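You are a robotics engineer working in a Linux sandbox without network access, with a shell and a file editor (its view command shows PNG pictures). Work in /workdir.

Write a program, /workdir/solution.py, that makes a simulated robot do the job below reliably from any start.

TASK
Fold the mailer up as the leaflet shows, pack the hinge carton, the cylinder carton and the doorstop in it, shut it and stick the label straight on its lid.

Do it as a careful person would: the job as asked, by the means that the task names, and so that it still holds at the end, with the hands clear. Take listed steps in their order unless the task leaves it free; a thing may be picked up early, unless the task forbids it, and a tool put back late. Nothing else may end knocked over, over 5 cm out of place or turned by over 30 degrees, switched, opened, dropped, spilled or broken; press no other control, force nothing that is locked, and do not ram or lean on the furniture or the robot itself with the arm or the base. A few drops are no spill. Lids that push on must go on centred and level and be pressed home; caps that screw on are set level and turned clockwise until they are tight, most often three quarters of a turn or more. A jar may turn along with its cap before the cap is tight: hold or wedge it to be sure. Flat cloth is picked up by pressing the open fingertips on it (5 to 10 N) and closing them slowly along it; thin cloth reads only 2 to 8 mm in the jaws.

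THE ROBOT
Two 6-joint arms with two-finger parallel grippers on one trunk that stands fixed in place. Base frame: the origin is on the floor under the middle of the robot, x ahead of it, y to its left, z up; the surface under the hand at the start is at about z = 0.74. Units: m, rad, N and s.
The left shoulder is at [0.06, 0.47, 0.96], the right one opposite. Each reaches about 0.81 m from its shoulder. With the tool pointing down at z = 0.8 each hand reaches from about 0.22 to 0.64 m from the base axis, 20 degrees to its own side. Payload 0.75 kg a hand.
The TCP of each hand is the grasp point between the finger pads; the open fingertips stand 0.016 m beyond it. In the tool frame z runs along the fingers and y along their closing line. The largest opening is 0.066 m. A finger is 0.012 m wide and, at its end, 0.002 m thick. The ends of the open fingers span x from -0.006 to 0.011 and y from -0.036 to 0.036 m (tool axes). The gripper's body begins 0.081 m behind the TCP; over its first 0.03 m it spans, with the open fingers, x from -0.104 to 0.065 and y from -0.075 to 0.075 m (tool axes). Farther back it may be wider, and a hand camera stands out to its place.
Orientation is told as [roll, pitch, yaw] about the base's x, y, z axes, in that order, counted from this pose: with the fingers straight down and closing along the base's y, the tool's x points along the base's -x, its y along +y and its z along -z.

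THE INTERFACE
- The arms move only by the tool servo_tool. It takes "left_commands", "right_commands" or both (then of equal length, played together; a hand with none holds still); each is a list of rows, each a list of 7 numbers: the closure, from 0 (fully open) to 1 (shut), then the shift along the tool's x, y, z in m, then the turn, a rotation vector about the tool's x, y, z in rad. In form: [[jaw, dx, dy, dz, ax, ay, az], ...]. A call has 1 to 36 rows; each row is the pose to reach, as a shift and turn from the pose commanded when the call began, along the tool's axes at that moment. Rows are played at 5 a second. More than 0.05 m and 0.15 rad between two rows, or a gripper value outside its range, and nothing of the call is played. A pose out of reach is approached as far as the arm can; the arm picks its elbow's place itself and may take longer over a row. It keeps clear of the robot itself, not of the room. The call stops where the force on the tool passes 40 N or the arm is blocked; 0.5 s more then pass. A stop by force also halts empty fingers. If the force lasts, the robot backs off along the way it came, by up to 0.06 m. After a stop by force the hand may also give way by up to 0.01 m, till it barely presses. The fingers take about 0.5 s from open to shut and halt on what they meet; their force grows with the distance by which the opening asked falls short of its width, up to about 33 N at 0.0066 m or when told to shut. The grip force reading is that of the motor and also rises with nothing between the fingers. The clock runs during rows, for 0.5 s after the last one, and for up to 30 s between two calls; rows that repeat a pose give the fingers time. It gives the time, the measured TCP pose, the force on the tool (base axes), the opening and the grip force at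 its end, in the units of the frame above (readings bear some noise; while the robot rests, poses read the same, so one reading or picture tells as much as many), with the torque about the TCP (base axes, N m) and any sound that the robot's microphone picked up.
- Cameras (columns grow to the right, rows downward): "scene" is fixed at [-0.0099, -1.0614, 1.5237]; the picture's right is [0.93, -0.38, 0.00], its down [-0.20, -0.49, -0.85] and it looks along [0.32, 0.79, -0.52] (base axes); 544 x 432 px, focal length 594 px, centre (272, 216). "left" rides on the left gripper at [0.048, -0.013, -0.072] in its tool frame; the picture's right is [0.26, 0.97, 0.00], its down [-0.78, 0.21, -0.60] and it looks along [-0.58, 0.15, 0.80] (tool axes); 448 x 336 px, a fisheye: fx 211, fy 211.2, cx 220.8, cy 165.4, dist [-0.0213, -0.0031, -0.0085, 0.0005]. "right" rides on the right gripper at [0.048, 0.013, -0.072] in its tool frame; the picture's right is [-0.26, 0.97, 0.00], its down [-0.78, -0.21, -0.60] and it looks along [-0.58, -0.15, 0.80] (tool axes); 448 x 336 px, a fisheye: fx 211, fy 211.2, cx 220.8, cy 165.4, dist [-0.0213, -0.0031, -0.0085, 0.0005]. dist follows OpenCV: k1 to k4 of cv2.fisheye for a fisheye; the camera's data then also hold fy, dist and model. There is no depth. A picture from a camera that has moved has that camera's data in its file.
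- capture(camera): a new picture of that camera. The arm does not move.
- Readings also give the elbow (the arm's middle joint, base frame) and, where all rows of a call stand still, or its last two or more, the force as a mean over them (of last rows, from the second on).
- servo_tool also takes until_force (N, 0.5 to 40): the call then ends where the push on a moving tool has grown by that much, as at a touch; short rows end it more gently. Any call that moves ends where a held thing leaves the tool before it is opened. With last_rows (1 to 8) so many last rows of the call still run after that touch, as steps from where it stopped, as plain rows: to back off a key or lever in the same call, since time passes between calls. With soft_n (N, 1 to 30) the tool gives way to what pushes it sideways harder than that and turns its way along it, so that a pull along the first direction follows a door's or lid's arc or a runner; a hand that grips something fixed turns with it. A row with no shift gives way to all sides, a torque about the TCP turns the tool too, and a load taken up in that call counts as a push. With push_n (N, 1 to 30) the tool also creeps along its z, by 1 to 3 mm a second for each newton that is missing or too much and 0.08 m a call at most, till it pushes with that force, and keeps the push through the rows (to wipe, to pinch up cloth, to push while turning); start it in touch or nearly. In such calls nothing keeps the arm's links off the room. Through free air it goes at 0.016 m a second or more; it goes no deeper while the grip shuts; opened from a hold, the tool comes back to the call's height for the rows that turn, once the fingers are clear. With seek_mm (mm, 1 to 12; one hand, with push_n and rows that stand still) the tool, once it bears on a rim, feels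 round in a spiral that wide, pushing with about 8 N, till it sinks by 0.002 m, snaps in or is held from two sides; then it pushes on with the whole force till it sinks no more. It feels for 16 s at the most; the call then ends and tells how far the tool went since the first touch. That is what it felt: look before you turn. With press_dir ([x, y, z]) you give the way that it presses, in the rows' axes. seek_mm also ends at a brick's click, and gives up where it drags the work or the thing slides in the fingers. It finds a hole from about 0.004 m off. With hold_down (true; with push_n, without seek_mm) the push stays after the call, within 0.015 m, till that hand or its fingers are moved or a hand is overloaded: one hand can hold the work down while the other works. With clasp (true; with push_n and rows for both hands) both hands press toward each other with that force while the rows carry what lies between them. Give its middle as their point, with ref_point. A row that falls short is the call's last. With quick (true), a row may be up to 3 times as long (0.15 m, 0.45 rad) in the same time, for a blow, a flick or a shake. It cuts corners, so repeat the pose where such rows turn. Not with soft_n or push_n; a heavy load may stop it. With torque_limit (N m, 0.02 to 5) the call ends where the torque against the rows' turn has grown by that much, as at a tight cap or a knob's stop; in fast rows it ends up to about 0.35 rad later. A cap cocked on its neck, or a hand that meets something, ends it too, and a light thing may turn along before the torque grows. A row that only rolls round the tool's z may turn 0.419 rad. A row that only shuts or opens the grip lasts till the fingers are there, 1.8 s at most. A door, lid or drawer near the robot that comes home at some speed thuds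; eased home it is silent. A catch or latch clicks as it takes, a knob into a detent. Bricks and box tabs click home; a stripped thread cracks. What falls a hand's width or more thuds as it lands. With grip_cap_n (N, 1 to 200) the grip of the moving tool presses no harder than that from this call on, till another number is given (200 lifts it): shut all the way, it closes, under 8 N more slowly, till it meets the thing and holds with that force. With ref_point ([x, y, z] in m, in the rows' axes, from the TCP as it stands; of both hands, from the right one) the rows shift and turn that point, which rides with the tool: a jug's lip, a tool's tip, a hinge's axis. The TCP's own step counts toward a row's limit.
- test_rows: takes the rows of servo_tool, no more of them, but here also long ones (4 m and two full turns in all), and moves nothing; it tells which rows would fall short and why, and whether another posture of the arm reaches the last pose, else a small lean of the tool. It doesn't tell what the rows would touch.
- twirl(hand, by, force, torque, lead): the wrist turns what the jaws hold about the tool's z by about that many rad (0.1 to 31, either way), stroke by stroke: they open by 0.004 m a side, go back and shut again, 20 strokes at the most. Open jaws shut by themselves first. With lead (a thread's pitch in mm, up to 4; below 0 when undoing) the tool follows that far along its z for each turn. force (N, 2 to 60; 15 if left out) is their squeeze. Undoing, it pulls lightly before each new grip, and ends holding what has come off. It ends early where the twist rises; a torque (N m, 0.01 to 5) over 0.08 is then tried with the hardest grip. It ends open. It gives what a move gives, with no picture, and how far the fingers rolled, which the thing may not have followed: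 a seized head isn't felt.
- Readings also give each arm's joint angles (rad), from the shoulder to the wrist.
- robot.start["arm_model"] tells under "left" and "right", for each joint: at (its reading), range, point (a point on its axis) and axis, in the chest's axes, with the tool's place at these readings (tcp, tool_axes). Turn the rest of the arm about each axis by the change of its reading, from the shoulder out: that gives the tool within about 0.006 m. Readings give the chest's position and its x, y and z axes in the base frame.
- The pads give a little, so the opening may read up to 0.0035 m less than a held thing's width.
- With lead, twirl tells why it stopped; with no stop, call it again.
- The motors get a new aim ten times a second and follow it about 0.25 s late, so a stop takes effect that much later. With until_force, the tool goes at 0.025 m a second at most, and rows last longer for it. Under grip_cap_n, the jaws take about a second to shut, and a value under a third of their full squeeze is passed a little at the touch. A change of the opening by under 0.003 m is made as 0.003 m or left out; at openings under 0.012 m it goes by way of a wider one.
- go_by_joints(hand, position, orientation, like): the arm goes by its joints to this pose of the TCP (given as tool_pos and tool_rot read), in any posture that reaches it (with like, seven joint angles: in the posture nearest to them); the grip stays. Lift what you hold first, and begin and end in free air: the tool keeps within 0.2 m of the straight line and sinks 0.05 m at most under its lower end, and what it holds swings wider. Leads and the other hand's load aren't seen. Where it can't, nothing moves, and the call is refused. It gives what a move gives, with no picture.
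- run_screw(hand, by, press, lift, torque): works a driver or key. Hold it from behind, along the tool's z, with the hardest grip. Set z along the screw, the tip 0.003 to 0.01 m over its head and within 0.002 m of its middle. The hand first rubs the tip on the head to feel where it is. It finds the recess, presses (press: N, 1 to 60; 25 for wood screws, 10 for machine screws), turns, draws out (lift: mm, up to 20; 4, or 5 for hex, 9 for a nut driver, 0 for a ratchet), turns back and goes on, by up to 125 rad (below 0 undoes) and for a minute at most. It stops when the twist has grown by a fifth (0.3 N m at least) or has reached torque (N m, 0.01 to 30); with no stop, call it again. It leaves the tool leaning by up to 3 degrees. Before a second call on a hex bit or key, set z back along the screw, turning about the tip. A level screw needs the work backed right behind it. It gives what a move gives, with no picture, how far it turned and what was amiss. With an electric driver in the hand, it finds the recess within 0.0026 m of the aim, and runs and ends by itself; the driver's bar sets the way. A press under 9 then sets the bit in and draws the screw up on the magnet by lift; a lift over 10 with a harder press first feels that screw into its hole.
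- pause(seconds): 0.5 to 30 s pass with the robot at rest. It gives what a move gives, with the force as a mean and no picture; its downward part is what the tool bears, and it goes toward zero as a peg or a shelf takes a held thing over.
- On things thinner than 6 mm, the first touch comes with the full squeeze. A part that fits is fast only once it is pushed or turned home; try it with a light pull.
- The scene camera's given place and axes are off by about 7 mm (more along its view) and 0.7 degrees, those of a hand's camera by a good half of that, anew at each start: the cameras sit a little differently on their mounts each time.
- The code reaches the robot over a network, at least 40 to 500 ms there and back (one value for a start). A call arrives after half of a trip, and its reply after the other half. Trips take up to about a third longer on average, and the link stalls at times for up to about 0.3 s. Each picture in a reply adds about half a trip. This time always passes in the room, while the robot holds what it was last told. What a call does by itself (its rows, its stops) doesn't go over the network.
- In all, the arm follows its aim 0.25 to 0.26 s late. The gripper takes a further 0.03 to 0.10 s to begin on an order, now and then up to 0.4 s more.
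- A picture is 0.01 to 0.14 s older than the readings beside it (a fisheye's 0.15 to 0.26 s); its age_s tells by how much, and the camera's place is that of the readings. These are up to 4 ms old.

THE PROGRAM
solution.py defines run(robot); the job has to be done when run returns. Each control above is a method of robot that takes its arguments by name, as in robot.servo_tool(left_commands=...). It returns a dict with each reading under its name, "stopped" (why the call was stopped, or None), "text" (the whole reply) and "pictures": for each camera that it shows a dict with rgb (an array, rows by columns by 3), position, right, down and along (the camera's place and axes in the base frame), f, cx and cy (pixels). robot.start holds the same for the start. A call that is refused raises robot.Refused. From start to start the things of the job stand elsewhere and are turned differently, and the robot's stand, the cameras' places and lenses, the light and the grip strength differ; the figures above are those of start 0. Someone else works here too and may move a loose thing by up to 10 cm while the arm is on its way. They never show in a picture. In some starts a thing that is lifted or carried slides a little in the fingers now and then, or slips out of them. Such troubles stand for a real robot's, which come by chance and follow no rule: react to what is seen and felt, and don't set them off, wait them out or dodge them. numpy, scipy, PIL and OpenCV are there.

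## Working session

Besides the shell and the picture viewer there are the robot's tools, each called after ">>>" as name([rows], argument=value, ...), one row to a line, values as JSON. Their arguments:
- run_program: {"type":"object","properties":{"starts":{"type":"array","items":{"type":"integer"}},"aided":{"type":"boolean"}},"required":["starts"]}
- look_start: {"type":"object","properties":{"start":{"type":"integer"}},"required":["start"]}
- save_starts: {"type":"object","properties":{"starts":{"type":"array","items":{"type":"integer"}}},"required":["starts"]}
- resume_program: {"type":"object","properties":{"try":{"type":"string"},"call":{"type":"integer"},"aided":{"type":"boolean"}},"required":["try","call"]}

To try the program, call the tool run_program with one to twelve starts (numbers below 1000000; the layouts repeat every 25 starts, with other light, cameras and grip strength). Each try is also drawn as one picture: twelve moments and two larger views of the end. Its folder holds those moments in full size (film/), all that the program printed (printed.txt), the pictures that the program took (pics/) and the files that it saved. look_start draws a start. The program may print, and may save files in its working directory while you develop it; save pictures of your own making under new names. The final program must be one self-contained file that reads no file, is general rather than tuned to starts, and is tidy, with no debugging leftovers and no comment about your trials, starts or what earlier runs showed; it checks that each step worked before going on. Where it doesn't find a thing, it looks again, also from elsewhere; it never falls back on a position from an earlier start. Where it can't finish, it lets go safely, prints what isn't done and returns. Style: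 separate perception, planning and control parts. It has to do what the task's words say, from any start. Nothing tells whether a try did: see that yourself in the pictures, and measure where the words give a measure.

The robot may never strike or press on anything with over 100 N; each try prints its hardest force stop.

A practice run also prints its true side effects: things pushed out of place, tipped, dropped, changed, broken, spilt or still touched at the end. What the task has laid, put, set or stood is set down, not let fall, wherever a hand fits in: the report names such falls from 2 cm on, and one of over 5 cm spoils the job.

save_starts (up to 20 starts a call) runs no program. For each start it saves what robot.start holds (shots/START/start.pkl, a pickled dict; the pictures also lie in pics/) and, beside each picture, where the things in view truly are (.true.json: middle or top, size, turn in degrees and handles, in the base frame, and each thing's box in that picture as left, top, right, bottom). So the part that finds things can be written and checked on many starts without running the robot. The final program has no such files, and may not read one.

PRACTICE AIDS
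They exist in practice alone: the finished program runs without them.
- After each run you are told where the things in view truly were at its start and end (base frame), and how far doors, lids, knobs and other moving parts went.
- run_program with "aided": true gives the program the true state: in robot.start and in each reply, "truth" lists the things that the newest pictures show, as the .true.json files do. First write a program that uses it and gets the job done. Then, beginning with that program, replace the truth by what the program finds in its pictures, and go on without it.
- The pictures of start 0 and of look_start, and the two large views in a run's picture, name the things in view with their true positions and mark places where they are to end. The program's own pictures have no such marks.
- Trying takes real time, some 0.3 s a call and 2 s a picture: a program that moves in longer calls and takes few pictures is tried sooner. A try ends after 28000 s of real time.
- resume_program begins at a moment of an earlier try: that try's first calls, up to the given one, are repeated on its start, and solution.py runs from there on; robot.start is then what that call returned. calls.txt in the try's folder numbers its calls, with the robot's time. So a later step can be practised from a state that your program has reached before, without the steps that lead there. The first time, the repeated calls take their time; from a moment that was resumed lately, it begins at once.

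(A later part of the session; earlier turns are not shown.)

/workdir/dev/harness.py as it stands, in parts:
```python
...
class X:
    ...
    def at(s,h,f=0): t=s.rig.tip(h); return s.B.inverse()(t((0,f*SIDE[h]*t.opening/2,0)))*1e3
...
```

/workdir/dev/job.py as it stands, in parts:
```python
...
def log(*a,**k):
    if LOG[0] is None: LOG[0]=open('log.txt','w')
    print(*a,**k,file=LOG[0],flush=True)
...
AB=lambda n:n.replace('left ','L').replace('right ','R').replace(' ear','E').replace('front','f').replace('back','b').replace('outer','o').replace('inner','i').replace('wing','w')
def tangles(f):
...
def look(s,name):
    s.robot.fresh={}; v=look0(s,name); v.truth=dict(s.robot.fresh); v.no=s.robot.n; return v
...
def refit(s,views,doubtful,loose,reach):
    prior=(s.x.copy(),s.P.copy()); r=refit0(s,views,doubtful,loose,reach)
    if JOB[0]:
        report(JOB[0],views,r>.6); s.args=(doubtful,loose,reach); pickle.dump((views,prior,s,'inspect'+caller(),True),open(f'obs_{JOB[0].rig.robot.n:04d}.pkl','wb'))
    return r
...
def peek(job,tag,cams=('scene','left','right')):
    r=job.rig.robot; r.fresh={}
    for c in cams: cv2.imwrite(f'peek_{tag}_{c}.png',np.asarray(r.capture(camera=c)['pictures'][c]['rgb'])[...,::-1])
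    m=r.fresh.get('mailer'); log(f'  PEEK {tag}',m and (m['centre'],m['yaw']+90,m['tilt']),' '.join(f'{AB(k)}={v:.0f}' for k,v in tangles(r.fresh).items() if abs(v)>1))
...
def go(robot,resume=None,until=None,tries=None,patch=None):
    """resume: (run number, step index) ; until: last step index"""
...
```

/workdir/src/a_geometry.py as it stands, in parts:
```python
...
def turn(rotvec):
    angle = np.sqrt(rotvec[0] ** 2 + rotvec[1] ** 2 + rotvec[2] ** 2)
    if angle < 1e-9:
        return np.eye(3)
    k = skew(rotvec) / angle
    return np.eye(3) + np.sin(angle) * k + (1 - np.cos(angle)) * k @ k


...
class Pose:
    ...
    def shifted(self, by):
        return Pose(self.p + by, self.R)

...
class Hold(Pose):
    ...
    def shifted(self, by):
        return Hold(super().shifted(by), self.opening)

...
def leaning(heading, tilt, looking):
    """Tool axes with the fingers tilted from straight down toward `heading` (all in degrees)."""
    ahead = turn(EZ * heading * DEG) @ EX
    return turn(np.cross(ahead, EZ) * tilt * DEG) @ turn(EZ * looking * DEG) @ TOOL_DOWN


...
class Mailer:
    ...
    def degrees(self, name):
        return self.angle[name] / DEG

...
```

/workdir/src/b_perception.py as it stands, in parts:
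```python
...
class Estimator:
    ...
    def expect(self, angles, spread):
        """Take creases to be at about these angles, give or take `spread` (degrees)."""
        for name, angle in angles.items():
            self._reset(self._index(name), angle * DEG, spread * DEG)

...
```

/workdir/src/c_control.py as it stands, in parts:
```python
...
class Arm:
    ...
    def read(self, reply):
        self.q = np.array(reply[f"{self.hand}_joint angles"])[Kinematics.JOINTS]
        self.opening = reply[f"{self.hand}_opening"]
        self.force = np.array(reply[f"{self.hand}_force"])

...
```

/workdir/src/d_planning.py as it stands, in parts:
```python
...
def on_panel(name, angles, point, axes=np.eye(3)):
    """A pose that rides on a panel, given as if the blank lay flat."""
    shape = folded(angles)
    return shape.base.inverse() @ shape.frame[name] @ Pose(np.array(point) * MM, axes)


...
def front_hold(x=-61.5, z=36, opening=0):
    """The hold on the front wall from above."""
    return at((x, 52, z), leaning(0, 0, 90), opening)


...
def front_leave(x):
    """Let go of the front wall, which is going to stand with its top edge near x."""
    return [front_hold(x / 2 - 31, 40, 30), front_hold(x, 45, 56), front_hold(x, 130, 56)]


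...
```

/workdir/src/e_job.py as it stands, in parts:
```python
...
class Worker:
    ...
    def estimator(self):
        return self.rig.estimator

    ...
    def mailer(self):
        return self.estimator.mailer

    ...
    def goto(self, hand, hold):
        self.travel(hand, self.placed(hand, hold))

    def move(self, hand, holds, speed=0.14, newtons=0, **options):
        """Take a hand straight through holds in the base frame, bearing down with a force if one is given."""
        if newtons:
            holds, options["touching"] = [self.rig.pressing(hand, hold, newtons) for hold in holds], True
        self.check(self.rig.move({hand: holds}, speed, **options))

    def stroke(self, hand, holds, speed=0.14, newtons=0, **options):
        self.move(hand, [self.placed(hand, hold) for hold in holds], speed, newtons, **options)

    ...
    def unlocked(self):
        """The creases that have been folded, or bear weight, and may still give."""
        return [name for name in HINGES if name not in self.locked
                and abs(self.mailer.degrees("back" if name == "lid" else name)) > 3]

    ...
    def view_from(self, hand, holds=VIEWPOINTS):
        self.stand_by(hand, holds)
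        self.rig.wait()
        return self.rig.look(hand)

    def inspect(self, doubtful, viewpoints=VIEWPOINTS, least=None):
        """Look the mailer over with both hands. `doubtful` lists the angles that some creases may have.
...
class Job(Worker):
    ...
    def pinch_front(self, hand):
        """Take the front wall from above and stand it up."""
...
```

```bash
cd /workdir; cat >> dev/job.py <<'EOF'
def mark(job,tag):
    r=job.rig.robot; job.rig.robot=None; pickle.dump((job,r.n),open(f'ck_{tag}.pkl','wb')); job.rig.robot=r; log(f'== mark {tag} call {r.n}')
def truth(job,tag,cams=('scene','left')):
    r=job.rig.robot; r.fresh={}
    for c in cams: cv2.imwrite(f'peek_{tag}_{c}.png',np.asarray(r.capture(camera=c)['pictures'][c]['rgb'])[...,::-1])
    m=r.fresh.get('mailer'); log(f'  TRUE {tag}',m and (m['centre'],m['yaw']+90,m['tilt']),' '.join(f'{AB(k)}={v:.1f}' for k,v in tangles(r.fresh).items() if abs(v)>1))
EOF
cat > solution.py <<'EOF'
import sys; sys.path.insert(0,'/workdir/dev')
from job import *
def clamp_walls(self, clamp):
    mark(self,'7m')
    self.goto("right", clamp[0])
    self.pinch_front("left")
    self.stroke("left", [front_hold()], 0.03, 2)
    self.stroke("right", clamp[1:2])
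    self.stroke("right", clamp[2:], 0.03, 7, rest=2)
    peek(self,'held')
    self.stroke("left", front_leave(-64), 0.1, grip_cap_n=200)
    self.estimator.expect({"front": 87, "back": 88}, 6)
    view = self.view_from("left", VIEWPOINTS[1:])
    self.estimator.refit([view], {"front": range(60, 96, 5), "back": range(45, 96, 5)}, self.unlocked(), 0.004)
    mark(self,'7n')
    peek(self,'7')
    for k in range(3):
        self.move("right",[self.rig.aim("right").shifted(-EZ*.004)],0.03,touching=True,rest=2)
        peek(self,f'more{k}')
        view=self.rig.look('left'); self.estimator.refit([view], {"front": range(60, 96, 5), "back": range(45, 96, 5)}, self.unlocked(), 0.004)
    raise Done
Job.clamp_walls=clamp_walls
def run(robot): go(robot,resume=[('075_start116',7),('075_start124',7),('075_start107',8)],until=8,tries=3)
EOF
```

```text
(no output)
```

>>> resume_program(try="075_start116", call=226, aided=true)

```text
start 116: the program ran to its end; ended at 531 s after 70 calls; force stops 0; side effects: order box right front ear is still touched; order box right back ear is still touched; picture: runs/080_start116/film.png
truly, at the start (base frame, m): mailer middle [0.311, 0.035, 0.741], turned -114.0 degrees; hinge carton middle [0.322, 0.289, 0.749], turned 54.0 degrees; mailer inside top [0.315, 0.034, 0.743], turned -114.0 degrees; cylinder carton middle [0.418, 0.362, 0.75], turned -95.0 degrees; doorstop middle [0.573, 0.141, 0.75], turned -104.0 degrees; label middle [0.56, -0.272, 0.815], turned -87.0 degrees; mailer right back ear middle [0.342, -0.119, 0.741], turned to 0.0 degrees (shut 90.0, open 0.0); mailer right outer wall middle [0.256, -0.088, 0.741], turned to 0.0 degrees (shut 90.0, open 0.0); mailer back wall middle [0.396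, -0.003, 0.741], turned to -0.0 degrees (shut 90.0, open 0.0); mailer right wall top middle [0.241, -0.12, 0.741], turned to 0.0 degrees (shut 90.0, open 0.0); mailer left inner wall middle [0.395, 0.221, 0.741], turned to 0.0 degrees (shut 90.0, open 0.0); mailer right lid wing middle [0.433, -0.146, 0.741], turned to 0.0 degrees (shut 90.0, open 0.0); mailer left wall top middle [0.381, 0.19, 0.741], turned to 0.0 degrees (shut 90.0, open 0.0); mailer right inner wall middle [0.227, -0.151, 0.741], turned to 0.0 degrees (shut 90.0, open 0.0); mailer left outer wall middle [0.367, 0.158, 0.741], turned to 0.0 degrees (shut 90.0, open 0.0); mailer lid middle [0.479, -0.041, 0.741], turned to -0.0 degrees (shut 90.0, open 0.0)
truly, at the end (base frame, m): mailer middle [0.378, 0.015, 0.741], turned -90.0 degrees; hinge carton middle [0.326, 0.458, 0.749], turned 1.0 degrees; mailer inside top [0.382, 0.015, 0.743], turned -90.0 degrees; cylinder carton middle [0.463, 0.459, 0.75], turned -180.0 degrees; doorstop middle [0.604, 0.31, 0.75], turned -15.0 degrees; label middle [0.56, -0.272, 0.815], turned -87.0 degrees; mailer right front ear middle [0.343, -0.083, 0.773], turned to 93.3 degrees (shut 90.0, open 0.0); mailer right back ear middle [0.418, -0.084, 0.776], turned to 90.7 degrees (shut 90.0, open 0.0); mailer right outer wall middle [0.378, -0.12, 0.742], turned to 0.8 degrees (shut 90.0, open 0.0); mailer left inner wall middle [0.378, 0.201, 0.799], turned to 1.3 degrees (shut 90.0, open 0.0); mailer right lid wing middle [0.461, -0.1, 0.864], turned to 0.5 degrees (shut 90.0, open 0.0); mailer front wall middle [0.315, 0.015, 0.773], turned to 87.7 degrees (shut 90.0, open 0.0); mailer back wall middle [0.445, 0.015, 0.773], turned to 80.3 degrees (shut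 90.0, open 0.0); mailer left wall top middle [0.378, 0.173, 0.779], turned to 1.2 degrees (shut 90.0, open 0.0); mailer right inner wall middle [0.378, -0.189, 0.743], turned to 0.0 degrees (shut 90.0, open 0.0); mailer lid middle [0.461, 0.015, 0.863], turned to -0.5 degrees (shut 90.0, open 0.0)
truly, parts that move: mailer right back ear turns from 90 (shut) to 0 (open) degrees: 0 at the start, 0 to 90.7 on the way, 90.7 at the end; mailer right outer wall turns from 90 (shut) to 0 (open) degrees: 0 at the start, 0 to 0.8 on the way, 0.8 at the end; mailer back wall turns from 90 (shut) to 0 (open) degrees: -0 at the start, -0 to 80.6 on the way, 80.3 at the end; mailer right wall top turns from 90 (shut) to 0 (open) degrees: 0 at the start, -0.1 to 0 on the way, -0 at the end; mailer left inner wall turns from 90 (shut) to 0 (open) degrees: 0 at the start, 0 to 8.7 on the way, 1.3 at the end; mailer right lid wing turns from 90 (shut) to 0 (open) degrees: 0 at the start, 0 to 0.5 on the way, 0.5 at the end; mailer left wall top turns from 90 (shut) to 0 (open) degrees: 0 at the start, -0.2 to 9.5 on the way, 1.2 at the end; mailer right inner wall turns from 90 (shut) to 0 (open) degrees: 0 at the start, 0 to 0.1 on the way, 0 at the end
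until
```

```bash
cd /workdir; d=$(ls -d runs/* | tail -1); echo $d; awk '/mark 7m/{c=1} c' $d/log.txt | cut -c1-230; python - <<EOF
import cv2,numpy as np
d='$d'
ims=[cv2.resize(cv2.imread(f'{d}/peek_{t}_{c}.png')[y0:y1,x0:x1],(560,420),interpolation=cv2.INTER_CUBIC) for t in ('7','more2') for c,(x0,x1,y0,y1) in (('scene',(170,410,110,290)),('right',(60,400,40,295)))]
cv2.imwrite('/tmp/o.png',np.vstack([np.hstack(ims[:2]),np.hstack(ims[2:])]))
EOF
```

```text
runs/080_start116
== mark 7m call 262
    263 idle left moved [-0. -1.  2.] Fz-2
    264 idle right moved [-1. -0. -1.] Fz4
  [265] pinch_front:490<roll_left_side:577 l 0.86 [376.  11.  -1.] d[ 1. -2. -1.] f=66 b=48 lid=-3/-1 LfE=85/82 LbE=84? Lo=36 RfE=88/85 RbE=84
    268 pinch_front:493<roll_left_side:577 l at[-65.  51.  36.] off[ 1. -1.  0.] o2.0 Fz3
    269 roll_left_side:577<attempt:189 l at[-61.  50.  36.] off[ 0. -2.  2.] o2.0 Fz2
    271 roll_left_side:577<attempt:189 r at[  4. -75.  60.] off[ 4.  4. 12.] o17.2 Fz12
  PEEK held ([0.378, 0.015, 0.743], 0.0, 1) RfE=88 RbE=86 LfE=82 f=88 Lo=34 LbE=82 Ltop=1 b=81
  [278] roll_left_side:577<attempt:189 l 0.80 [379.  13.  -1.] d[ 1. -2. -1.] f=86 b=83 lid=-4/-0 LfE=84? LbE=86? Lo=35? RfE=88 RbE=84
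== mark 7n call 278
  PEEK 7 ([0.378, 0.015, 0.742], 0.0, 0) RfE=87 RbE=85 Li=1 f=87 Ltop=1 b=80
    282 roll_left_side:577<attempt:189 r at[  0. -76.  60.] off[ 4.  5. 16.] o18.0 Fz18
  PEEK more0 ([0.378, 0.015, 0.741], 0.0, 0) RfE=87 RbE=85 Li=1 f=87 b=80 Ltop=1
  [286] roll_left_side:577<attempt:189 l 0.81 [379.  13.  -0.] d[ 1. -2. -0.] f=87 b=82 lid=-3/-0 LfE=84? LbE=87? Lo=35? RfE=90 RbE=84
    287 roll_left_side:577<attempt:189 r at[  1. -74.  60.] off[ 4.  7. 21.] o17.3 Fz22
  PEEK more1 ([0.378, 0.015, 0.741], 0.0, 0) RfE=91 RbE=88 Li=1 f=87 b=80 Ltop=1
  [291] roll_left_side:577<attempt:189 l 0.80 [379.  13.  -0.] d[ 1. -2. -0.] f=88 b=80 LfE=83? LbE=87? Lo=35? RfE=91 RbE=84/88
    292 roll_left_side:577<attempt:189 r at[  1. -72.  60.] off[ 4.  9. 25.] o17.2 Fz24
  PEEK more2 ([0.378, 0.015, 0.741], 0.0, 0) RfE=93 RbE=91 Li=1 f=88 b=80 Ltop=1
  [296] roll_left_side:577<attempt:189 l 0.82 [379.  13.  -0.] d[ 1. -2. -0.] f=89 b=80 LfE=83? LbE=87? Lo=35? RfE=93 RbE=84/91
== end until call 296 t=530 real 102
```

View /tmp/o.png

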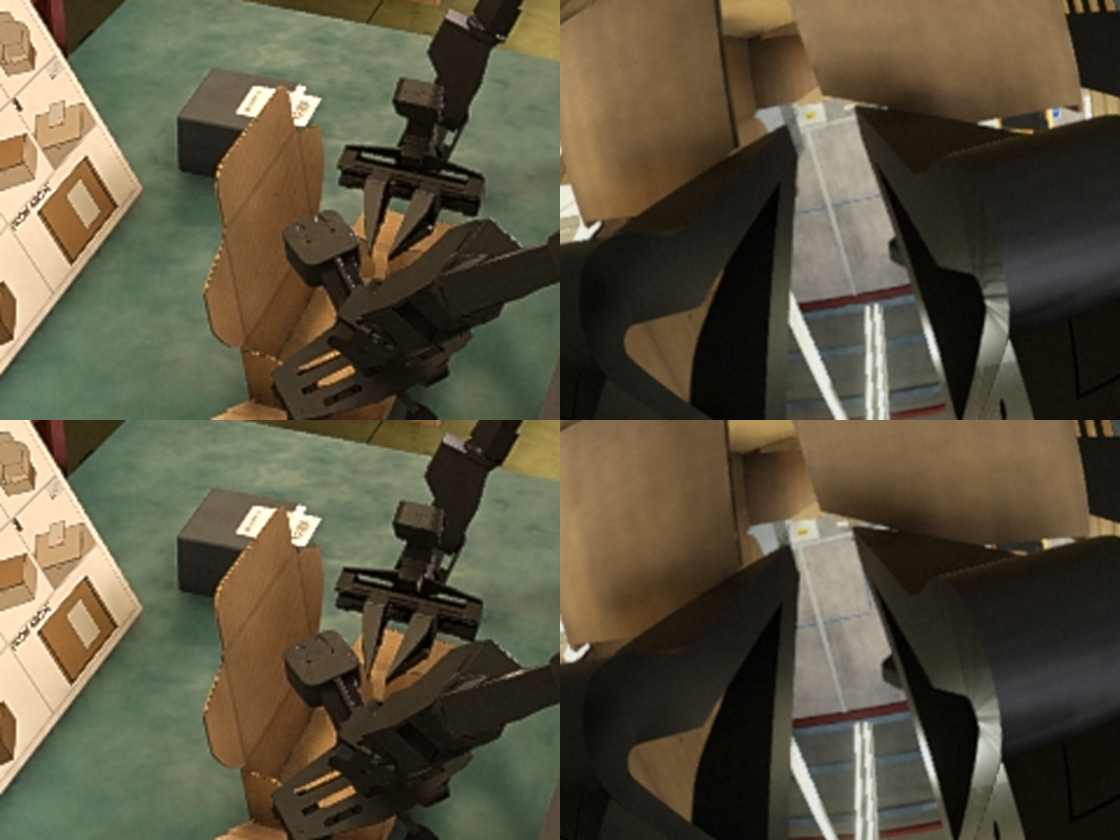

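```bash
cd /workdir; sed -n 1,400p src/a_geometry.py | awk '/^def leaning/,/^class Kinematics/' | head -60; awk '/^def gripper_parts/,0' src/a_geometry.py; grep -n -B8 "^def gripper_parts" src/a_geometry.py
```

```text
def leaning(heading, tilt, looking):
    """Tool axes with the fingers tilted from straight down toward `heading` (all in degrees)."""
    ahead = turn(EZ * heading * DEG) @ EX
    return turn(np.cross(ahead, EZ) * tilt * DEG) @ turn(EZ * looking * DEG) @ TOOL_DOWN


class Kinematics:
def gripper_parts(opening):
    """Convex pieces of the gripper, as corner points in the frame of the fingertips."""
    parts = []
    for side in (1, -1):
        sections = (((-5, 5), 2, 0), ((-24, 14), 20, -46), ((-35, 25), 28, -68))
        finger = np.vstack([block(x, (0, side * thick), (z,)) for x, thick, z in sections])
        parts.append(finger + EY * side * opening / 2)
        parts.append(block((-28, 20), (0, side * 30), (-68, -90)) + EY * side * opening / 2)
    parts.append(block((-40, 30), (-76, 76), (-84, -128)))
    parts.append(block((-35, 25), (-30, 30), (-128, -240)))
    parts.append(block((-110, -40), (-22, 22), (-95, -143)))
    parts.append(block((30, 60), (-25, 25), (-78, -108)))
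    return parts


def box_cloud(corners, step=0.02):
    """Points all over a box given by its eight corners, in the order of `block`."""
    spans = corners[[4, 2, 1]] - corners[0]
    shares = np.stack(np.meshgrid(*(np.linspace(0, 1, int(np.linalg.norm(span) / step) + 2) for span in spans)), -1)
    shares = shares.reshape(-1, 3)
    return corners[0] + shares[((shares == 0) | (shares == 1)).any(1)] @ spans


CARD = 2.8 * MM          # thickness of the card
HINGES = ["front", "back", "lid", "tuck"] + [
    f"{hand} {part}" for hand in HANDS
    for part in ("front ear", "back ear", "outer", "top", "inner", "wing")]
EARS = [name for name in HINGES if name.endswith(" ear")]


class Panel:
    """One stiff piece of the blank. It is described as it lies flat, in the mailer's frame:
    the origin under the middle of the floor, x toward the lid, y to the left."""

    def __init__(self, name, parent, hinge, outward, outline):
        self.name, self.parent = name, parent
        self.outward = np.array([*outward, 0.0])
        self.pivot = np.array([*hinge, 0.0]) * MM + EZ * CARD / 2
        self.axis = np.cross(self.outward, EZ)
        flat = np.array(outline, np.float32)
        hull = cv2.convexHull(flat, clockwise=False)[:, 0].astype(float) * MM
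        along = unit(np.roll(hull, -1, 0) - hull)
        self.normals = np.column_stack([along[:, 1], -along[:, 0]])
        self.offsets = (self.normals * hull).sum(1)
        self.corners = np.column_stack([hull, np.full(len(hull), CARD / 2)])
        grid = np.mgrid[-0.126:0.3:0.014, -0.238:0.24:0.014, CARD / 2:CARD].reshape(3, -1).T
        rim = [np.linspace(a, b, int(np.linalg.norm(b - a) / 0.01) + 1, endpoint=False)
               for a, b in zip(self.corners, np.roll(self.corners, -1, 0))]
        self.outline = np.vstack([side[::4] for side in rim])
        self.cloud = np.vstack(rim + [grid[self.outside_by(grid) < -0.004]])

    def outside_by(self, flat_points):
        """How far points of the panel's plane lie outside its outline."""
        return (flat_points[..., :2] @ self.normals.T - self.offsets).max(-1)


def make_panels():
    def both(half):
        return half + [(x, -y) for x, y in half]

    panels = [
        Panel("floor", None, (0, 0), (0, 0), both([(-61.5, 103.2), (61.5, 103.2)])),
        Panel("front", "floor", (-61.5, 0), (-1, 0), both([(-61.5, 100), (-124.5, 100)])),
        Panel("back", "floor", (61.5, 0), (1, 0), both([(61.5, 100), (124.7, 100)])),
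        Panel("lid", "back", (124.7, 0), (1, 0), both([(124.7, 92), (244.3, 92)])),
        Panel("tuck", "lid", (244.3, 0), (1, 0),
              both([(244.3, 87), (278, 87), (289, 84), (297, 76), (300, 65)]))]
    ear = [(65, 100), (65, 152), (68.5, 155.4), (107.4, 155.4), (120.5, 132.6), (122.8, 100)]
    wing = [(127, 92), (128, 100), (131.5, 108.5), (137.5, 116.5), (145.5, 123.7),
            (162.6, 136.3), (177.5, 145), (218.5, 145), (237, 92)]
    for hand, s in SIDE.items():
        def add(part, parent, hinge, outline):
            panels.append(Panel(f"{hand} {part}", parent, (0, s * hinge), (0, s),
                                [(x, s * y) for x, y in outline]))

        def band(x0, y0, x1, y1):
            return [(-x0, y0), (x0, y0), (x1, y1), (-x1, y1)]

        add("front ear", "front", 100, [(-x, y) for x, y in ear])
        add("back ear", "back", 100, ear)
        add("outer", "floor", 103.2, band(62.5, 103.2, 62.5, 166.4))
        add("top", f"{hand} outer", 166.4, band(58.3, 166.4, 58.3, 173.3))
        add("inner", f"{hand} top", 173.3, band(58.3, 173.3, 55.3, 232.6))
        add("wing", "lid", 92, wing)
    return {panel.name: panel for panel in panels}


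PANELS = make_panels()


class Mailer:
    """The mailer's shape: where its floor lies and how far each crease is folded."""

    def __init__(self, place, angles):
        self.place = np.array(place, float)
        self.angle = dict(angles)
        self.base = on_table(*self.place)
        self.frame = {"floor": self.base}
        for name in HINGES:
            panel = PANELS[name]
            self.frame[name] = self.frame[panel.parent] @ about(panel.pivot, panel.axis * self.angle[name])

    def folded(self, changes):
        """The same mailer with some creases at other angles (in degrees)."""
        return Mailer(self.place, {**self.angle, **{k: v * DEG for k, v in changes.items()}})

    def degrees(self, name):
        return self.angle[name] / DEG

    def hinge(self, name):
        return self.frame[name](PANELS[name].pivot), self.frame[name].R @ PANELS[name].axis

    def corners(self, name):
        return self.frame[name](PANELS[name].corners)

    def outlines(self):
        return [self.frame[name](panel.outline) for name, panel in PANELS.items()]

    def cloud(self):
        return np.vstack([self.frame[name](panel.cloud) for name, panel in PANELS.items()])

    def cast(self, origin, rays):
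        """For each panel (rows) and ray (columns), the distance at which the ray meets it."""
        hits = np.full((len(PANELS), len(rays)), np.inf)
        for row, (name, panel) in enumerate(PANELS.items()):
            frame = self.frame[name]
            start, way = frame.R.T @ (origin - frame.p), rays @ frame.R
            face = CARD if start[2] > CARD / 2 else 0.0
            reach = (face - start[2]) / np.where(np.abs(way[:, 2]) < 1e-9, 1e-9, way[:, 2])
            inside = (reach > 0) & (panel.outside_by(start + way * reach[:, None]) < 0)
            hits[row, inside] = reach[inside]
        return hits


def carried_by(name):
    """The creases that move a panel."""
    return [] if name == "floor" else [name] + carried_by(PANELS[name].parent)


234-            angle = radius / self._stretch(np.minimum(angle, 1.2))
235-        return np.concatenate([np.sin(angle) * xy / radius, np.cos(angle)], -1)
236-
237-
238-def block(x, y, z):
239-    return np.array([(a, b, c) for a in x for b in y for c in z], float) * MM
240-
241-
242:def gripper_parts(opening):
```

```bash
cd /workdir; cat > /tmp/clamp.py <<'EOF'
def ear_clamp(wall_angle, roll=0):
    x, y, z = on_panel("left back ear", {"back": wall_angle, "left back ear": 84}, (120.5, 132.6, 1.4)).p / MM
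    axes = turn(EY*roll*DEG) @ leaning(-90, 75, -90)
    return at((x - 31.5, y+4, z) - axes @ (11, 0, -32), axes, 52)
EOF
cat > solution.py <<'EOF'
import sys; sys.path.insert(0,'/workdir/dev')
from job import *
exec(open('/tmp/clamp.py').read())
def clamp_walls(self, clamp):
    holds=[ear_clamp(a) for a in np.linspace(self.mailer.degrees('back')-2,90,8)]
    clamp=[holds[0].shifted(EZ * 0.05 + EY * 0.03), holds[0].shifted(EZ * 0.015), *holds]
    self.goto("right", clamp[0])
    self.pinch_front("left")
    self.stroke("left", [front_hold()], 0.03, 2)
    self.stroke("right", clamp[1:2])
    self.stroke("right", clamp[2:3], 0.03, 7, rest=2)
    peek(self,'touch')
    self.stroke("right", clamp[3:], 0.03, 7, rest=2)
    peek(self,'held')
    self.stroke("left", front_leave(-64), 0.1, grip_cap_n=200)
    self.estimator.expect({"front": 87, "back": 88}, 6)
    view = self.view_from("left", VIEWPOINTS[1:])
    self.estimator.refit([view], {"front": range(60, 96, 5), "back": range(45, 96, 5)}, self.unlocked(), 0.004)
    mark(self,'7n')
    peek(self,'7')
    for k in range(2):
        self.move("right",[self.rig.aim("right").shifted(-EZ*.004)],0.03,touching=True,rest=2)
        peek(self,f'more{k}')
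        view=self.rig.look('left'); self.estimator.refit([view], {"front": range(60, 96, 5), "back": range(45, 96, 5)}, self.unlocked(), 0.004)
    raise Done
Job.clamp_walls=clamp_walls
def run(robot): go(robot,resume=[('080_start116','7m')],until=8,tries=3)
EOF
cat > /tmp/pk.py <<'EOF'
import cv2,numpy as np,sys,glob
d=sorted(glob.glob('/workdir/runs/*'))[-1] if not sys.argv[1][0].isdigit() or '_' not in sys.argv[1] else '/workdir/runs/'+sys.argv.pop(1)
B={'scene':(170,410,90,270),'right':(60,400,40,295),'left':(60,400,40,295)}
ims=[]
for a in sys.argv[1:]:
    t,c=a.split(':'); x0,x1,y0,y1=B[c]; ims.append(cv2.resize(cv2.imread(f'{d}/peek_{t}_{c}.png')[y0:y1,x0:x1],(520,390),interpolation=cv2.INTER_CUBIC))
ims+=[ims[0]*0]*(len(ims)%2)
cv2.imwrite('/tmp/o.png',np.vstack([np.hstack(ims[k:k+2]) for k in range(0,len(ims),2)]))
EOF
cp /tmp/pk.py dev/pk.py
```

```text
(no output)
```

>>> resume_program(try="080_start116", call=262, aided=true)

```text
start 116: the program ran to its end; ended at 534 s after 39 calls; force stops 0; side effects: order box right front ear is still touched; order box right back ear is still touched; picture: runs/081_start116/film.png
truly, at the start (base frame, m): mailer middle [0.311, 0.035, 0.741], turned -114.0 degrees; hinge carton middle [0.322, 0.289, 0.749], turned 54.0 degrees; mailer inside top [0.315, 0.034, 0.743], turned -114.0 degrees; cylinder carton middle [0.418, 0.362, 0.75], turned -95.0 degrees; doorstop middle [0.573, 0.141, 0.75], turned -104.0 degrees; label middle [0.56, -0.272, 0.815], turned -87.0 degrees; mailer right back ear middle [0.342, -0.119, 0.741], turned to 0.0 degrees (shut 90.0, open 0.0); mailer right outer wall middle [0.256, -0.088, 0.741], turned to 0.0 degrees (shut 90.0, open 0.0); mailer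 back wall middle [0.396, -0.003, 0.741], turned to -0.0 degrees (shut 90.0, open 0.0); mailer right wall top middle [0.241, -0.12, 0.741], turned to 0.0 degrees (shut 90.0, open 0.0); mailer left inner wall middle [0.395, 0.221, 0.741], turned to 0.0 degrees (shut 90.0, open 0.0); mailer right lid wing middle [0.433, -0.146, 0.741], turned to 0.0 degrees (shut 90.0, open 0.0); mailer left wall top middle [0.381, 0.19, 0.741], turned to 0.0 degrees (shut 90.0, open 0.0); mailer right inner wall middle [0.227, -0.151, 0.741], turned to 0.0 degrees (shut 90.0, open 0.0); mailer left outer wall middle [0.367, 0.158, 0.741], turned to 0.0 degrees (shut 90.0, open 0.0); mailer lid middle [0.479, -0.041, 0.741], turned to -0.0 degrees (shut 90.0, open 0.0)
truly, at the end (base frame, m): mailer middle [0.376, 0.013, 0.741], turned -90.0 degrees; hinge carton middle [0.326, 0.458, 0.749], turned 1.0 degrees; mailer inside top [0.38, 0.013, 0.743], turned -90.0 degrees; cylinder carton middle [0.463, 0.459, 0.75], turned -180.0 degrees; doorstop middle [0.604, 0.31, 0.75], turned -15.0 degrees; label middle [0.56, -0.272, 0.815], turned -87.0 degrees; mailer right front ear middle [0.341, -0.085, 0.772], turned to 93.8 degrees (shut 90.0, open 0.0); mailer right back ear middle [0.413, -0.087, 0.775], turned to 91.9 degrees (shut 90.0, open 0.0); mailer right outer wall middle [0.375, -0.122, 0.742], turned to 0.1 degrees (shut 90.0, open 0.0); mailer right lid wing middle [0.451, -0.103, 0.865], turned to 0.5 degrees (shut 90.0, open 0.0); mailer left inner wall middle [0.377, 0.204, 0.79], turned to 1.2 degrees (shut 90.0, open 0.0); mailer front wall middle [0.314, 0.013, 0.773], turned to 89.3 degrees (shut 90.0, open 0.0); mailer back wall middle [0.441, 0.012, 0.773], turned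 to 83.6 degrees (shut 90.0, open 0.0); mailer lid middle [0.452, 0.012, 0.864], turned to -0.8 degrees (shut 90.0, open 0.0); mailer left wall top middle [0.377, 0.175, 0.773], turned to 1.1 degrees (shut 90.0, open 0.0); mailer right inner wall middle [0.374, -0.192, 0.742], turned to 0.0 degrees (shut 90.0, open 0.0)
truly, parts that move: mailer right back ear turns from 90 (shut) to 0 (open) degrees: 0 at the start, 0 to 91.9 on the way, 91.9 at the end; mailer right outer wall turns from 90 (shut) to 0 (open) degrees: 0 at the start, 0 to 0.7 on the way, 0.1 at the end; mailer back wall turns from 90 (shut) to 0 (open) degrees: -0 at the start, -0 to 84.6 on the way, 83.6 at the end; mailer right wall top turns from 90 (shut) to 0 (open) degrees: 0 at the start, -0.1 to 0 on the way, -0 at the end; mailer left inner wall turns from 90 (shut) to 0 (open) degrees: 0 at the start, 0 to 8.7 on the way, 1.2 at the end; mailer right lid wing turns from 90 (shut) to 0 (open) degrees: 0 at the start, 0 to 0.5 on the way, 0.5 at the end; mailer left wall top turns from 90 (shut) to 0 (open) degrees: 0 at the start, -0.2 to 9.5 on the way, 1.1 at the end; mailer right inner wall turns from 90 (shut) to 0 (open) degrees: 0 at the start, 0 to 0.1 on the way, 0 at the end
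until
```

```bash
cd /workdir; d=$(ls -d runs/* | tail -1); echo $d; cat $d/log.txt | cut -c1-230; python dev/pk.py touch:scene held:scene held:left more1:scene
```

```text
runs/081_start116
== 7 roll the left side call 262 t=492 real 0
  [268] roll_left_side:568<attempt:189 lr 0.83 0.84 [376.  11.  -1.] d[ 1. -2. -1.] f=66 b=49 lid=-4? LfE=85/82 LbE=84 Lo=36 RfE=89/85 RbE=84
    270 idle right moved [-0. -1. -1.] Fz3
  [271] pinch_front:490<roll_left_side:577 l 0.86 [376.  11.  -1.] d[ 1. -2. -1.] f=66 b=48 lid=-4/-1 LfE=85 LbE=84? Lo=36 RfE=89/85 RbE=84
    274 pinch_front:493<roll_left_side:577 l at[-65.  51.  38.] off[ 1. -1.  2.] o2.0 Fz2
    275 roll_left_side:577<attempt:189 l at[-62.  50.  36.] off[-1. -2.  2.] o2.0 Fz4
    277 roll_left_side:577<attempt:189 r at[ 50. -72.  68.] off[3. 2. 6.] o52.0 Fz8
  PEEK touch ([0.375, 0.013, 0.741], 0.0, 0) RbE=87 LfE=83 f=89 RfE=85 Lo=32 b=45 Ltop=1 LbE=82
    281 roll_left_side:577<attempt:189 r at[  3. -73.  64.] off[6. 0. 7.] o52.0 Fz2
  PEEK held ([0.376, 0.013, 0.741], 0.0, 0) RbE=85 RfE=85 LfE=84 f=89 Lo=32 LbE=82 b=85 Ltop=1
  [288] roll_left_side:577<attempt:189 l 0.82 [377.  11.  -1.] d[ 1. -2. -1.] f=90 b=85 lid=-3 LfE=84? LbE=86? Lo=32? RfE=88/85 RbE=84
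== mark 7n call 288
  PEEK 7 ([0.376, 0.013, 0.741], 0.0, 0) RfE=85 RbE=84 Li=1 f=88 b=84 Ltop=1
    292 roll_left_side:577<attempt:189 r at[  2. -71.  65.] off[ 4.  3. 12.] o51.7 Fz14
  PEEK more0 ([0.376, 0.013, 0.741], 0.0, 0) RfE=89 RbE=88 Li=1 f=89 b=84 Ltop=1
  [296] roll_left_side:577<attempt:189 l 0.82 [377.  11.  -1.] d[ 1. -2. -1.] f=89 b=85 lid=-3 LfE=83? LbE=87? Lo=32? RfE=89 RbE=84/88
    297 roll_left_side:577<attempt:189 r at[  2. -69.  66.] off[ 5.  5. 17.] o51.7 Fz17
  PEEK more1 ([0.376, 0.013, 0.741], 0.0, 0) RfE=94 RbE=92 Li=1 f=89 b=84 Ltop=1
  [301] roll_left_side:577<attempt:189 l 0.80 [377.  11.  -1.] d[ 1. -2. -1.] f=89 b=85 lid=-3 LfE=83? LbE=87? Lo=29? RfE=92 RbE=84/92!
== end until call 301 t=534 real 45
```

View /tmp/o.png

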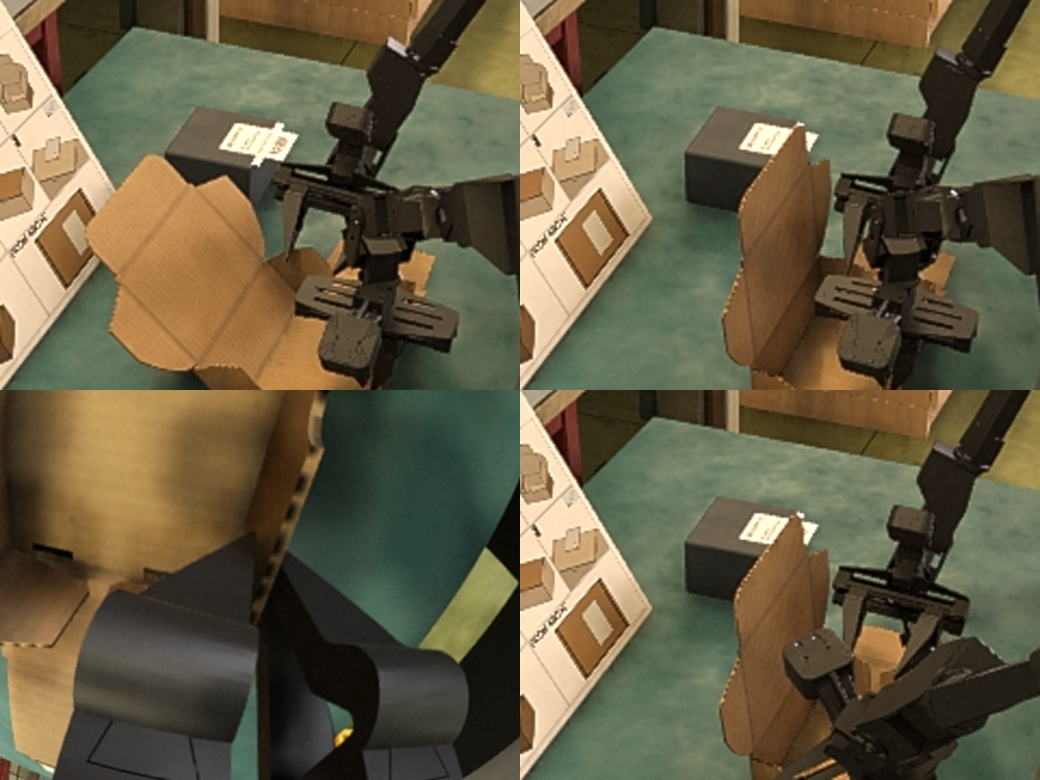

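```bash
cd /workdir; cat > solution.py <<'EOF'
import sys; sys.path.insert(0,'/workdir/dev')
from job import *
def ear_clamp(wall_angle, roll=0, opening=58):
    x, y, z = on_panel("left back ear", {"back": wall_angle, "left back ear": 84}, (120.5, 132.6, 1.4)).p / MM
    axes = turn(EY*roll*DEG) @ leaning(-90, 75, -90)
    return at((x - 33, y+4, z) - axes @ (11, 0, -32), axes, opening)
def clamp_walls(self, clamp):
  for err in (0,-2.5,3,5):
    holds=[ear_clamp(a,3+err) for a in np.linspace(self.mailer.degrees('back')-2,89,8)]
    clamp=[holds[0].shifted(EZ * 0.05 + EY * 0.03), holds[0].shifted(EZ * 0.015), *holds]
    self.goto("right", clamp[0])
    self.pinch_front("left")
    self.stroke("left", [front_hold()], 0.03, 2)
    self.stroke("right", clamp[1:2])
    self.stroke("right", clamp[2:], 0.03, 7, rest=2)
    truth(self,f'held{err}',('scene',))
    self.stroke("right", [ear_clamp(87,1.5+err,46)], 0.03, 8, rest=2)
    truth(self,f'closed{err}',('scene',))
    self.stroke("left", front_leave(-64), 0.1, grip_cap_n=200)
    self.estimator.expect({"front": 87, "back": 88}, 6)
    view = self.view_from("left", VIEWPOINTS[1:])
    self.estimator.refit([view], {"front": range(60, 96, 5), "back": range(45, 96, 5)}, self.unlocked(), 0.004)
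    truth(self,f'free{err}',('scene','left'))
    self.stroke("right", [clamp[-1].shifted(EZ * 0.03), clamp[-1].shifted(EZ * 0.07 + EY * 0.05)])
    self.estimator.expect({"front": 66, "back": 55},8)
    self.inspect({"front": range(50, 96, 5), "back": range(40, 96, 5)})
  raise Done
Job.clamp_walls=clamp_walls
def run(robot): go(robot,resume=[('080_start116','7m')],until=8,tries=3)
EOF
```

```text
(no output)
```

>>> resume_program(try="080_start116", call=262, aided=true)

```text
start 116: the program ran to its end; ended at 664 s after 106 calls; force stops 0; side effects: none; picture: runs/082_start116/film.png
truly, at the start (base frame, m): mailer middle [0.311, 0.035, 0.741], turned -114.0 degrees; hinge carton middle [0.322, 0.289, 0.749], turned 54.0 degrees; mailer inside top [0.315, 0.034, 0.743], turned -114.0 degrees; cylinder carton middle [0.418, 0.362, 0.75], turned -95.0 degrees; doorstop middle [0.573, 0.141, 0.75], turned -104.0 degrees; label middle [0.56, -0.272, 0.815], turned -87.0 degrees; mailer right back ear middle [0.342, -0.119, 0.741], turned to 0.0 degrees (shut 90.0, open 0.0); mailer right outer wall middle [0.256, -0.088, 0.741], turned to 0.0 degrees (shut 90.0, open 0.0); mailer back wall middle [0.396, -0.003, 0.741], turned to -0.0 degrees (shut 90.0, open 0.0); mailer right wall top middle [0.241, -0.12, 0.741], turned to 0.0 degrees (shut 90.0, open 0.0); mailer left inner wall middle [0.395, 0.221, 0.741], turned to 0.0 degrees (shut 90.0, open 0.0); mailer right lid wing middle [0.433, -0.146, 0.741], turned to 0.0 degrees (shut 90.0, open 0.0); mailer left wall top middle [0.381, 0.19, 0.741], turned to 0.0 degrees (shut 90.0, open 0.0); mailer right inner wall middle [0.227, -0.151, 0.741], turned to 0.0 degrees (shut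 90.0, open 0.0); mailer left outer wall middle [0.367, 0.158, 0.741], turned to 0.0 degrees (shut 90.0, open 0.0); mailer lid middle [0.479, -0.041, 0.741], turned to -0.0 degrees (shut 90.0, open 0.0)
truly, at the end (base frame, m): mailer middle [0.391, 0.012, 0.741], turned -89.0 degrees; hinge carton middle [0.326, 0.458, 0.749], turned 1.0 degrees; mailer inside top [0.395, 0.012, 0.743], turned -89.0 degrees; cylinder carton middle [0.463, 0.459, 0.75], turned -180.0 degrees; doorstop middle [0.604, 0.31, 0.75], turned -15.0 degrees; label middle [0.56, -0.272, 0.815], turned -87.0 degrees; mailer left inner wall middle [0.388, 0.202, 0.792], turned to 1.0 degrees (shut 90.0, open 0.0); mailer right front ear middle [0.346, -0.091, 0.78], turned to 85.3 degrees (shut 90.0, open 0.0); mailer left front ear middle [0.342, 0.114, 0.78], turned to 82.5 degrees (shut 90.0, open 0.0); mailer left wall top middle [0.388, 0.173, 0.774], turned to 0.9 degrees (shut 90.0, open 0.0); mailer left outer wall middle [0.389, 0.143, 0.757], turned to 29.2 degrees (shut 90.0, open 0.0); mailer left back ear middle [0.444, 0.116, 0.782], turned to 81.8 degrees (shut 90.0, open 0.0); mailer right back ear middle [0.448, -0.09, 0.782], turned to 83.7 degrees (shut 90.0, open 0.0); mailer right wall top middle [0.395, -0.158, 0.742], turned to -0.0 degrees (shut 90.0, open 0.0); mailer right outer wall middle [0.394, -0.123, 0.742], turned to 0.0 degrees (shut 90.0, open 0.0); mailer right inner wall middle [0.395, -0.193, 0.742], turned to 0.0 degrees (shut 90.0, open 0.0)
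truly, parts that move: mailer right back ear turns from 90 (shut) to 0 (open) degrees: 0 at the start, 0 to 88.6 on the way, 83.7 at the end; mailer right outer wall turns from 90 (shut) to 0 (open) degrees: 0 at the start, 0 to 0.6 on the way, 0 at the end; mailer back wall turns from 90 (shut) to 0 (open) degrees: -0 at the start, -0 to 88 on the way, 79.6 at the end; mailer right wall top turns from 90 (shut) to 0 (open) degrees: 0 at the start, 0 to 0 on the way, -0 at the end; mailer left inner wall turns from 90 (shut) to 0 (open) degrees: 0 at the start, 0 to 1.3 on the way, 1 at the end; mailer right lid wing turns from 90 (shut) to 0 (open) degrees: 0 at the start, 0 to 0.5 on the way, 0.5 at the end; mailer left wall top turns from 90 (shut) to 0 (open) degrees: 0 at the start, 0 to 1.3 on the way, 0.9 at the end; mailer right inner wall turns from 90 (shut) to 0 (open) degrees: 0 at the start, 0 to 0 on the way, 0 at the end
until
```

```bash
cd /workdir; d=$(ls -d runs/* | tail -1); echo $d; cat $d/log.txt | grep -v "pinch_front\|idle" | cut -c1-200
```

```text
runs/082_start116
== 7 roll the left side call 262 t=492 real 0
  [268] roll_left_side:568<attempt:189 lr 0.82 0.84 [376.  11.  -1.] d[ 1. -2. -1.] f=65 b=49 lid=-4? LfE=85 LbE=84/82 Lo=36 RfE=89/85 RbE=84
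    275 roll_left_side:577<attempt:189 l at[-60.  49.  40.] off[ 2. -3.  5.] o2.2 Fz5
    277 roll_left_side:577<attempt:189 r at[ -1. -72.  64.] off[2. 2. 7.] o58.0 Fz-0
  TRUE held0 ([0.378, 0.012, 0.741], 0.0, 0) RfE=85.3 RbE=86.2 LfE=82.5 f=88.5 Lo=32.3 LbE=81.9 b=88.0
    279 roll_left_side:577<attempt:189 r at[ -0. -72.  65.] off[0. 2. 7.] o46.2 Fz2
  TRUE closed0 ([0.378, 0.012, 0.741], 0.0, 0) RfE=85.3 LfE=82.6 f=88.6 RbE=84.9 Lo=31.9 LbE=81.9 b=77.9 lid=-1.2
  [284] roll_left_side:577<attempt:189 l 0.83 [379.  11.  -1.] d[ 1. -1. -1.] f=85 b=79 lid=-4/-1 LfE=83? LbE=86? Lo=33? RfE=88/85 RbE=84
  TRUE free0 ([0.378, 0.012, 0.741], 0.0, 0) RfE=85.2 RbE=85.1 Li=1.2 f=84.9 b=76.7 Ltop=1.2 lid=-1.2
  [293] roll_left_side:577<attempt:189 lr 0.78 0.83 [379.  11.  -0.] d[ 1. -1. -0.] f=66 b=59 lid=-3/0 LfE=85 LbE=84 Lo=33 RfE=88/85 RbE=85
    300 roll_left_side:577<attempt:189 l at[-60.  50.  40.] off[ 2. -2.  6.] o2.0 Fz9
    302 roll_left_side:577<attempt:189 r at[  0. -72.  66.] off[3. 2. 8.] o59.3 Fz-0
  TRUE held-2.5 ([0.381, 0.012, 0.741], 0.0, 0) RfE=85.7 LfE=82.8 RbE=84.7 f=88.8 Lo=31.3 LbE=81.9 b=82.5
    304 roll_left_side:577<attempt:189 r at[ -0. -72.  65.] off[0. 1. 7.] o46.2 Fz2
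  TRUE closed-2.5 ([0.381, 0.012, 0.741], 0.0, 0) RfE=85.9 LfE=83.0 f=89.1 RbE=84.1 Lo=30.1 LbE=81.9 Ltop=1.1 b=71.4
  [309] roll_left_side:577<attempt:189 l 0.82 [382.  11.  -0.] d[ 0. -1. -0.] f=89 b=73 lid=-4/-1 LfE=84? LbE=85? Lo=31? RfE=89 RbE=85
  TRUE free-2.5 ([0.382, 0.012, 0.741], 0.0, 0) RfE=86.3 RbE=84.6 Li=1.1 f=89.1 Ltop=1.1 b=71.1
  [318] roll_left_side:577<attempt:189 lr 0.78 0.83 [383.  11.  -0.] d[ 1. -1. -0.] f=66 b=59 lid=-3/0 LfE=85/82 LbE=84/82 Lo=31 RfE=88 RbE=85
    325 roll_left_side:577<attempt:189 l at[-63.  50.  39.] off[-1. -2.  4.] o2.0 Fz6
    327 roll_left_side:577<attempt:189 r at[  2. -70.  70.] off[ 5.  3. 13.] o56.8 Fz2
  TRUE held3 ([0.383, 0.012, 0.741], 0.0, 0) RfE=85.3 LfE=83.1 RbE=88.6 f=89.2 Lo=29.4 LbE=81.9 b=81.0
    329 roll_left_side:577<attempt:189 r at[  2. -71.  68.] off[ 2.  3. 11.] o45.7 Fz2
  TRUE closed3 ([0.383, 0.012, 0.741], 0.0, 0) RfE=85.3 LfE=83.3 f=89.3 RbE=86.0 Lo=29.3 LbE=81.9 b=74.1
  [334] roll_left_side:577<attempt:189 l 0.84 [380.  13.  -1.] d[-3. -0. -1.] f=70 b=74 lid=-3 LfE=87/82 LbE=84? Lo=31? RfE=88 RbE=85
  TRUE free3 ([0.383, 0.013, 0.742], 0.0, 0) RbE=85.9 RfE=85.3 Li=1.1 b=74.1 f=67.5 LfE=82.5
  [343] roll_left_side:577<attempt:189 lr 0.81 0.82 [387.  11.   0.] d[ 1. -1. -1.] f=66 b=59 lid=-3 LfE=86/82 LbE=84 Lo=31 RfE=88 RbE=85
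    350 roll_left_side:577<attempt:189 l at[-61.  50.  39.] off[ 0. -2.  4.] o2.0 Fz9
    352 roll_left_side:577<attempt:189 r at[  1. -70.  70.] off[ 3.  3. 13.] o56.4 Fz2
  TRUE held5 ([0.387, 0.012, 0.741], 1.0, 0) RfE=85.3 LfE=82.7 f=89.0 RbE=88.3 Lo=29.2 LbE=81.8 b=82.7
    354 roll_left_side:577<attempt:189 r at[  2. -71.  68.] off[ 2.  3. 11.] o46.2 Fz2
  TRUE closed5 ([0.387, 0.012, 0.741], 1.0, 0) RfE=85.3 RbE=86.6 LfE=82.9 f=89.1 Lo=29.2 LbE=81.8 b=79.8
  [359] roll_left_side:577<attempt:189 l 0.84 [385.  12.  -1.] d[-3. -0. -1.] f=69 b=79 LfE=87? LbE=85? Lo=31? RfE=88/85 RbE=85
  TRUE free5 ([0.388, 0.012, 0.741], 0.0, 0) RbE=86.3 RfE=85.3 b=79.6 f=67.5
  [368] roll_left_side:577<attempt:189 lr 0.78 0.84 [392.  10.   1.] d[ 1. -2. -0.] f=66 b=59 lid=-3 LfE=86/82 LbE=84/82 Lo=30 RfE=87 RbE=85
== end until call 368 t=664 real 162
```

```bash
cd /workdir; python - <<'EOF'
s=open('solution.py').read()
s=s.replace("ear_clamp(a,3+err) for a in np.linspace(self.mailer.degrees('back')-2,89,8)","ear_clamp(a,1.5+err) for a in np.linspace(self.mailer.degrees('back')-2,96,8)")
s=s.replace("clamp[2:], 0.03, 7,","clamp[2:], 0.03, 10,").replace("(0,-2.5,3,5)","(0,0,-2.5,2.5)")
s='\n'.join(l for l in s.split('\n') if 'closed' not in l and 'ear_clamp(87' not in l)
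open('solution.py','w').write(s)
EOF
```

```text
(no output)
```

>>> resume_program(try="080_start116", call=262, aided=true)

```text
start 116: the program ran to its end; ended at 660 s after 98 calls; force stops 0; side effects: none; picture: runs/083_start116/film.png
truly, at the start (base frame, m): mailer middle [0.311, 0.035, 0.741], turned -114.0 degrees; hinge carton middle [0.322, 0.289, 0.749], turned 54.0 degrees; mailer inside top [0.315, 0.034, 0.743], turned -114.0 degrees; cylinder carton middle [0.418, 0.362, 0.75], turned -95.0 degrees; doorstop middle [0.573, 0.141, 0.75], turned -104.0 degrees; label middle [0.56, -0.272, 0.815], turned -87.0 degrees; mailer right back ear middle [0.342, -0.119, 0.741], turned to 0.0 degrees (shut 90.0, open 0.0); mailer right outer wall middle [0.256, -0.088, 0.741], turned to 0.0 degrees (shut 90.0, open 0.0); mailer back wall middle [0.396, -0.003, 0.741], turned to -0.0 degrees (shut 90.0, open 0.0); mailer right wall top middle [0.241, -0.12, 0.741], turned to 0.0 degrees (shut 90.0, open 0.0); mailer left inner wall middle [0.395, 0.221, 0.741], turned to 0.0 degrees (shut 90.0, open 0.0); mailer right lid wing middle [0.433, -0.146, 0.741], turned to 0.0 degrees (shut 90.0, open 0.0); mailer left wall top middle [0.381, 0.19, 0.741], turned to 0.0 degrees (shut 90.0, open 0.0); mailer right inner wall middle [0.227, -0.151, 0.741], turned to 0.0 degrees (shut 90.0, open 0.0); mailer left outer wall middle [0.367, 0.158, 0.741], turned to 0.0 degrees (shut 90.0, open 0.0); mailer lid middle [0.479, -0.041, 0.741], turned to -0.0 degrees (shut 90.0, open 0.0)
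truly, at the end (base frame, m): mailer middle [0.381, 0.016, 0.741], turned -90.0 degrees; hinge carton middle [0.326, 0.458, 0.749], turned 1.0 degrees; mailer inside top [0.385, 0.016, 0.743], turned -90.0 degrees; cylinder carton middle [0.463, 0.459, 0.75], turned -180.0 degrees; doorstop middle [0.604, 0.31, 0.75], turned -15.0 degrees; label middle [0.56, -0.272, 0.815], turned -87.0 degrees; mailer left inner wall middle [0.382, 0.207, 0.791], turned to 1.0 degrees (shut 90.0, open 0.0); mailer right front ear middle [0.332, -0.089, 0.78], turned to 80.0 degrees (shut 90.0, open 0.0); mailer left front ear middle [0.334, 0.12, 0.78], turned to 82.5 degrees (shut 90.0, open 0.0); mailer left wall top middle [0.382, 0.177, 0.773], turned to 0.9 degrees (shut 90.0, open 0.0); mailer left outer wall middle [0.382, 0.147, 0.757], turned to 28.6 degrees (shut 90.0, open 0.0); mailer left back ear middle [0.436, 0.119, 0.782], turned to 82.3 degrees (shut 90.0, open 0.0); mailer right back ear middle [0.435, -0.088, 0.782], turned to 83.6 degrees (shut 90.0, open 0.0); mailer right wall top middle [0.38, -0.154, 0.742], turned to -0.0 degrees (shut 90.0, open 0.0); mailer right outer wall middle [0.38, -0.119, 0.742], turned to 0.0 degrees (shut 90.0, open 0.0); mailer right inner wall middle [0.38, -0.188, 0.742], turned to 0.0 degrees (shut 90.0, open 0.0)
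truly, parts that move: mailer right back ear turns from 90 (shut) to 0 (open) degrees: 0 at the start, 0 to 87.6 on the way, 83.6 at the end; mailer right outer wall turns from 90 (shut) to 0 (open) degrees: 0 at the start, 0 to 0.6 on the way, 0 at the end; mailer back wall turns from 90 (shut) to 0 (open) degrees: -0 at the start, -0 to 89.8 on the way, 89.8 at the end; mailer right wall top turns from 90 (shut) to 0 (open) degrees: 0 at the start, 0 to 0 on the way, -0 at the end; mailer left inner wall turns from 90 (shut) to 0 (open) degrees: 0 at the start, 0 to 1.3 on the way, 1 at the end; mailer right lid wing turns from 90 (shut) to 0 (open) degrees: 0 at the start, 0 to 0.5 on the way, 0.5 at the end; mailer left wall top turns from 90 (shut) to 0 (open) degrees: 0 at the start, 0 to 1.3 on the way, 0.9 at the end; mailer right inner wall turns from 90 (shut) to 0 (open) degrees: 0 at the start, 0 to 0 on the way, 0 at the end
until
```

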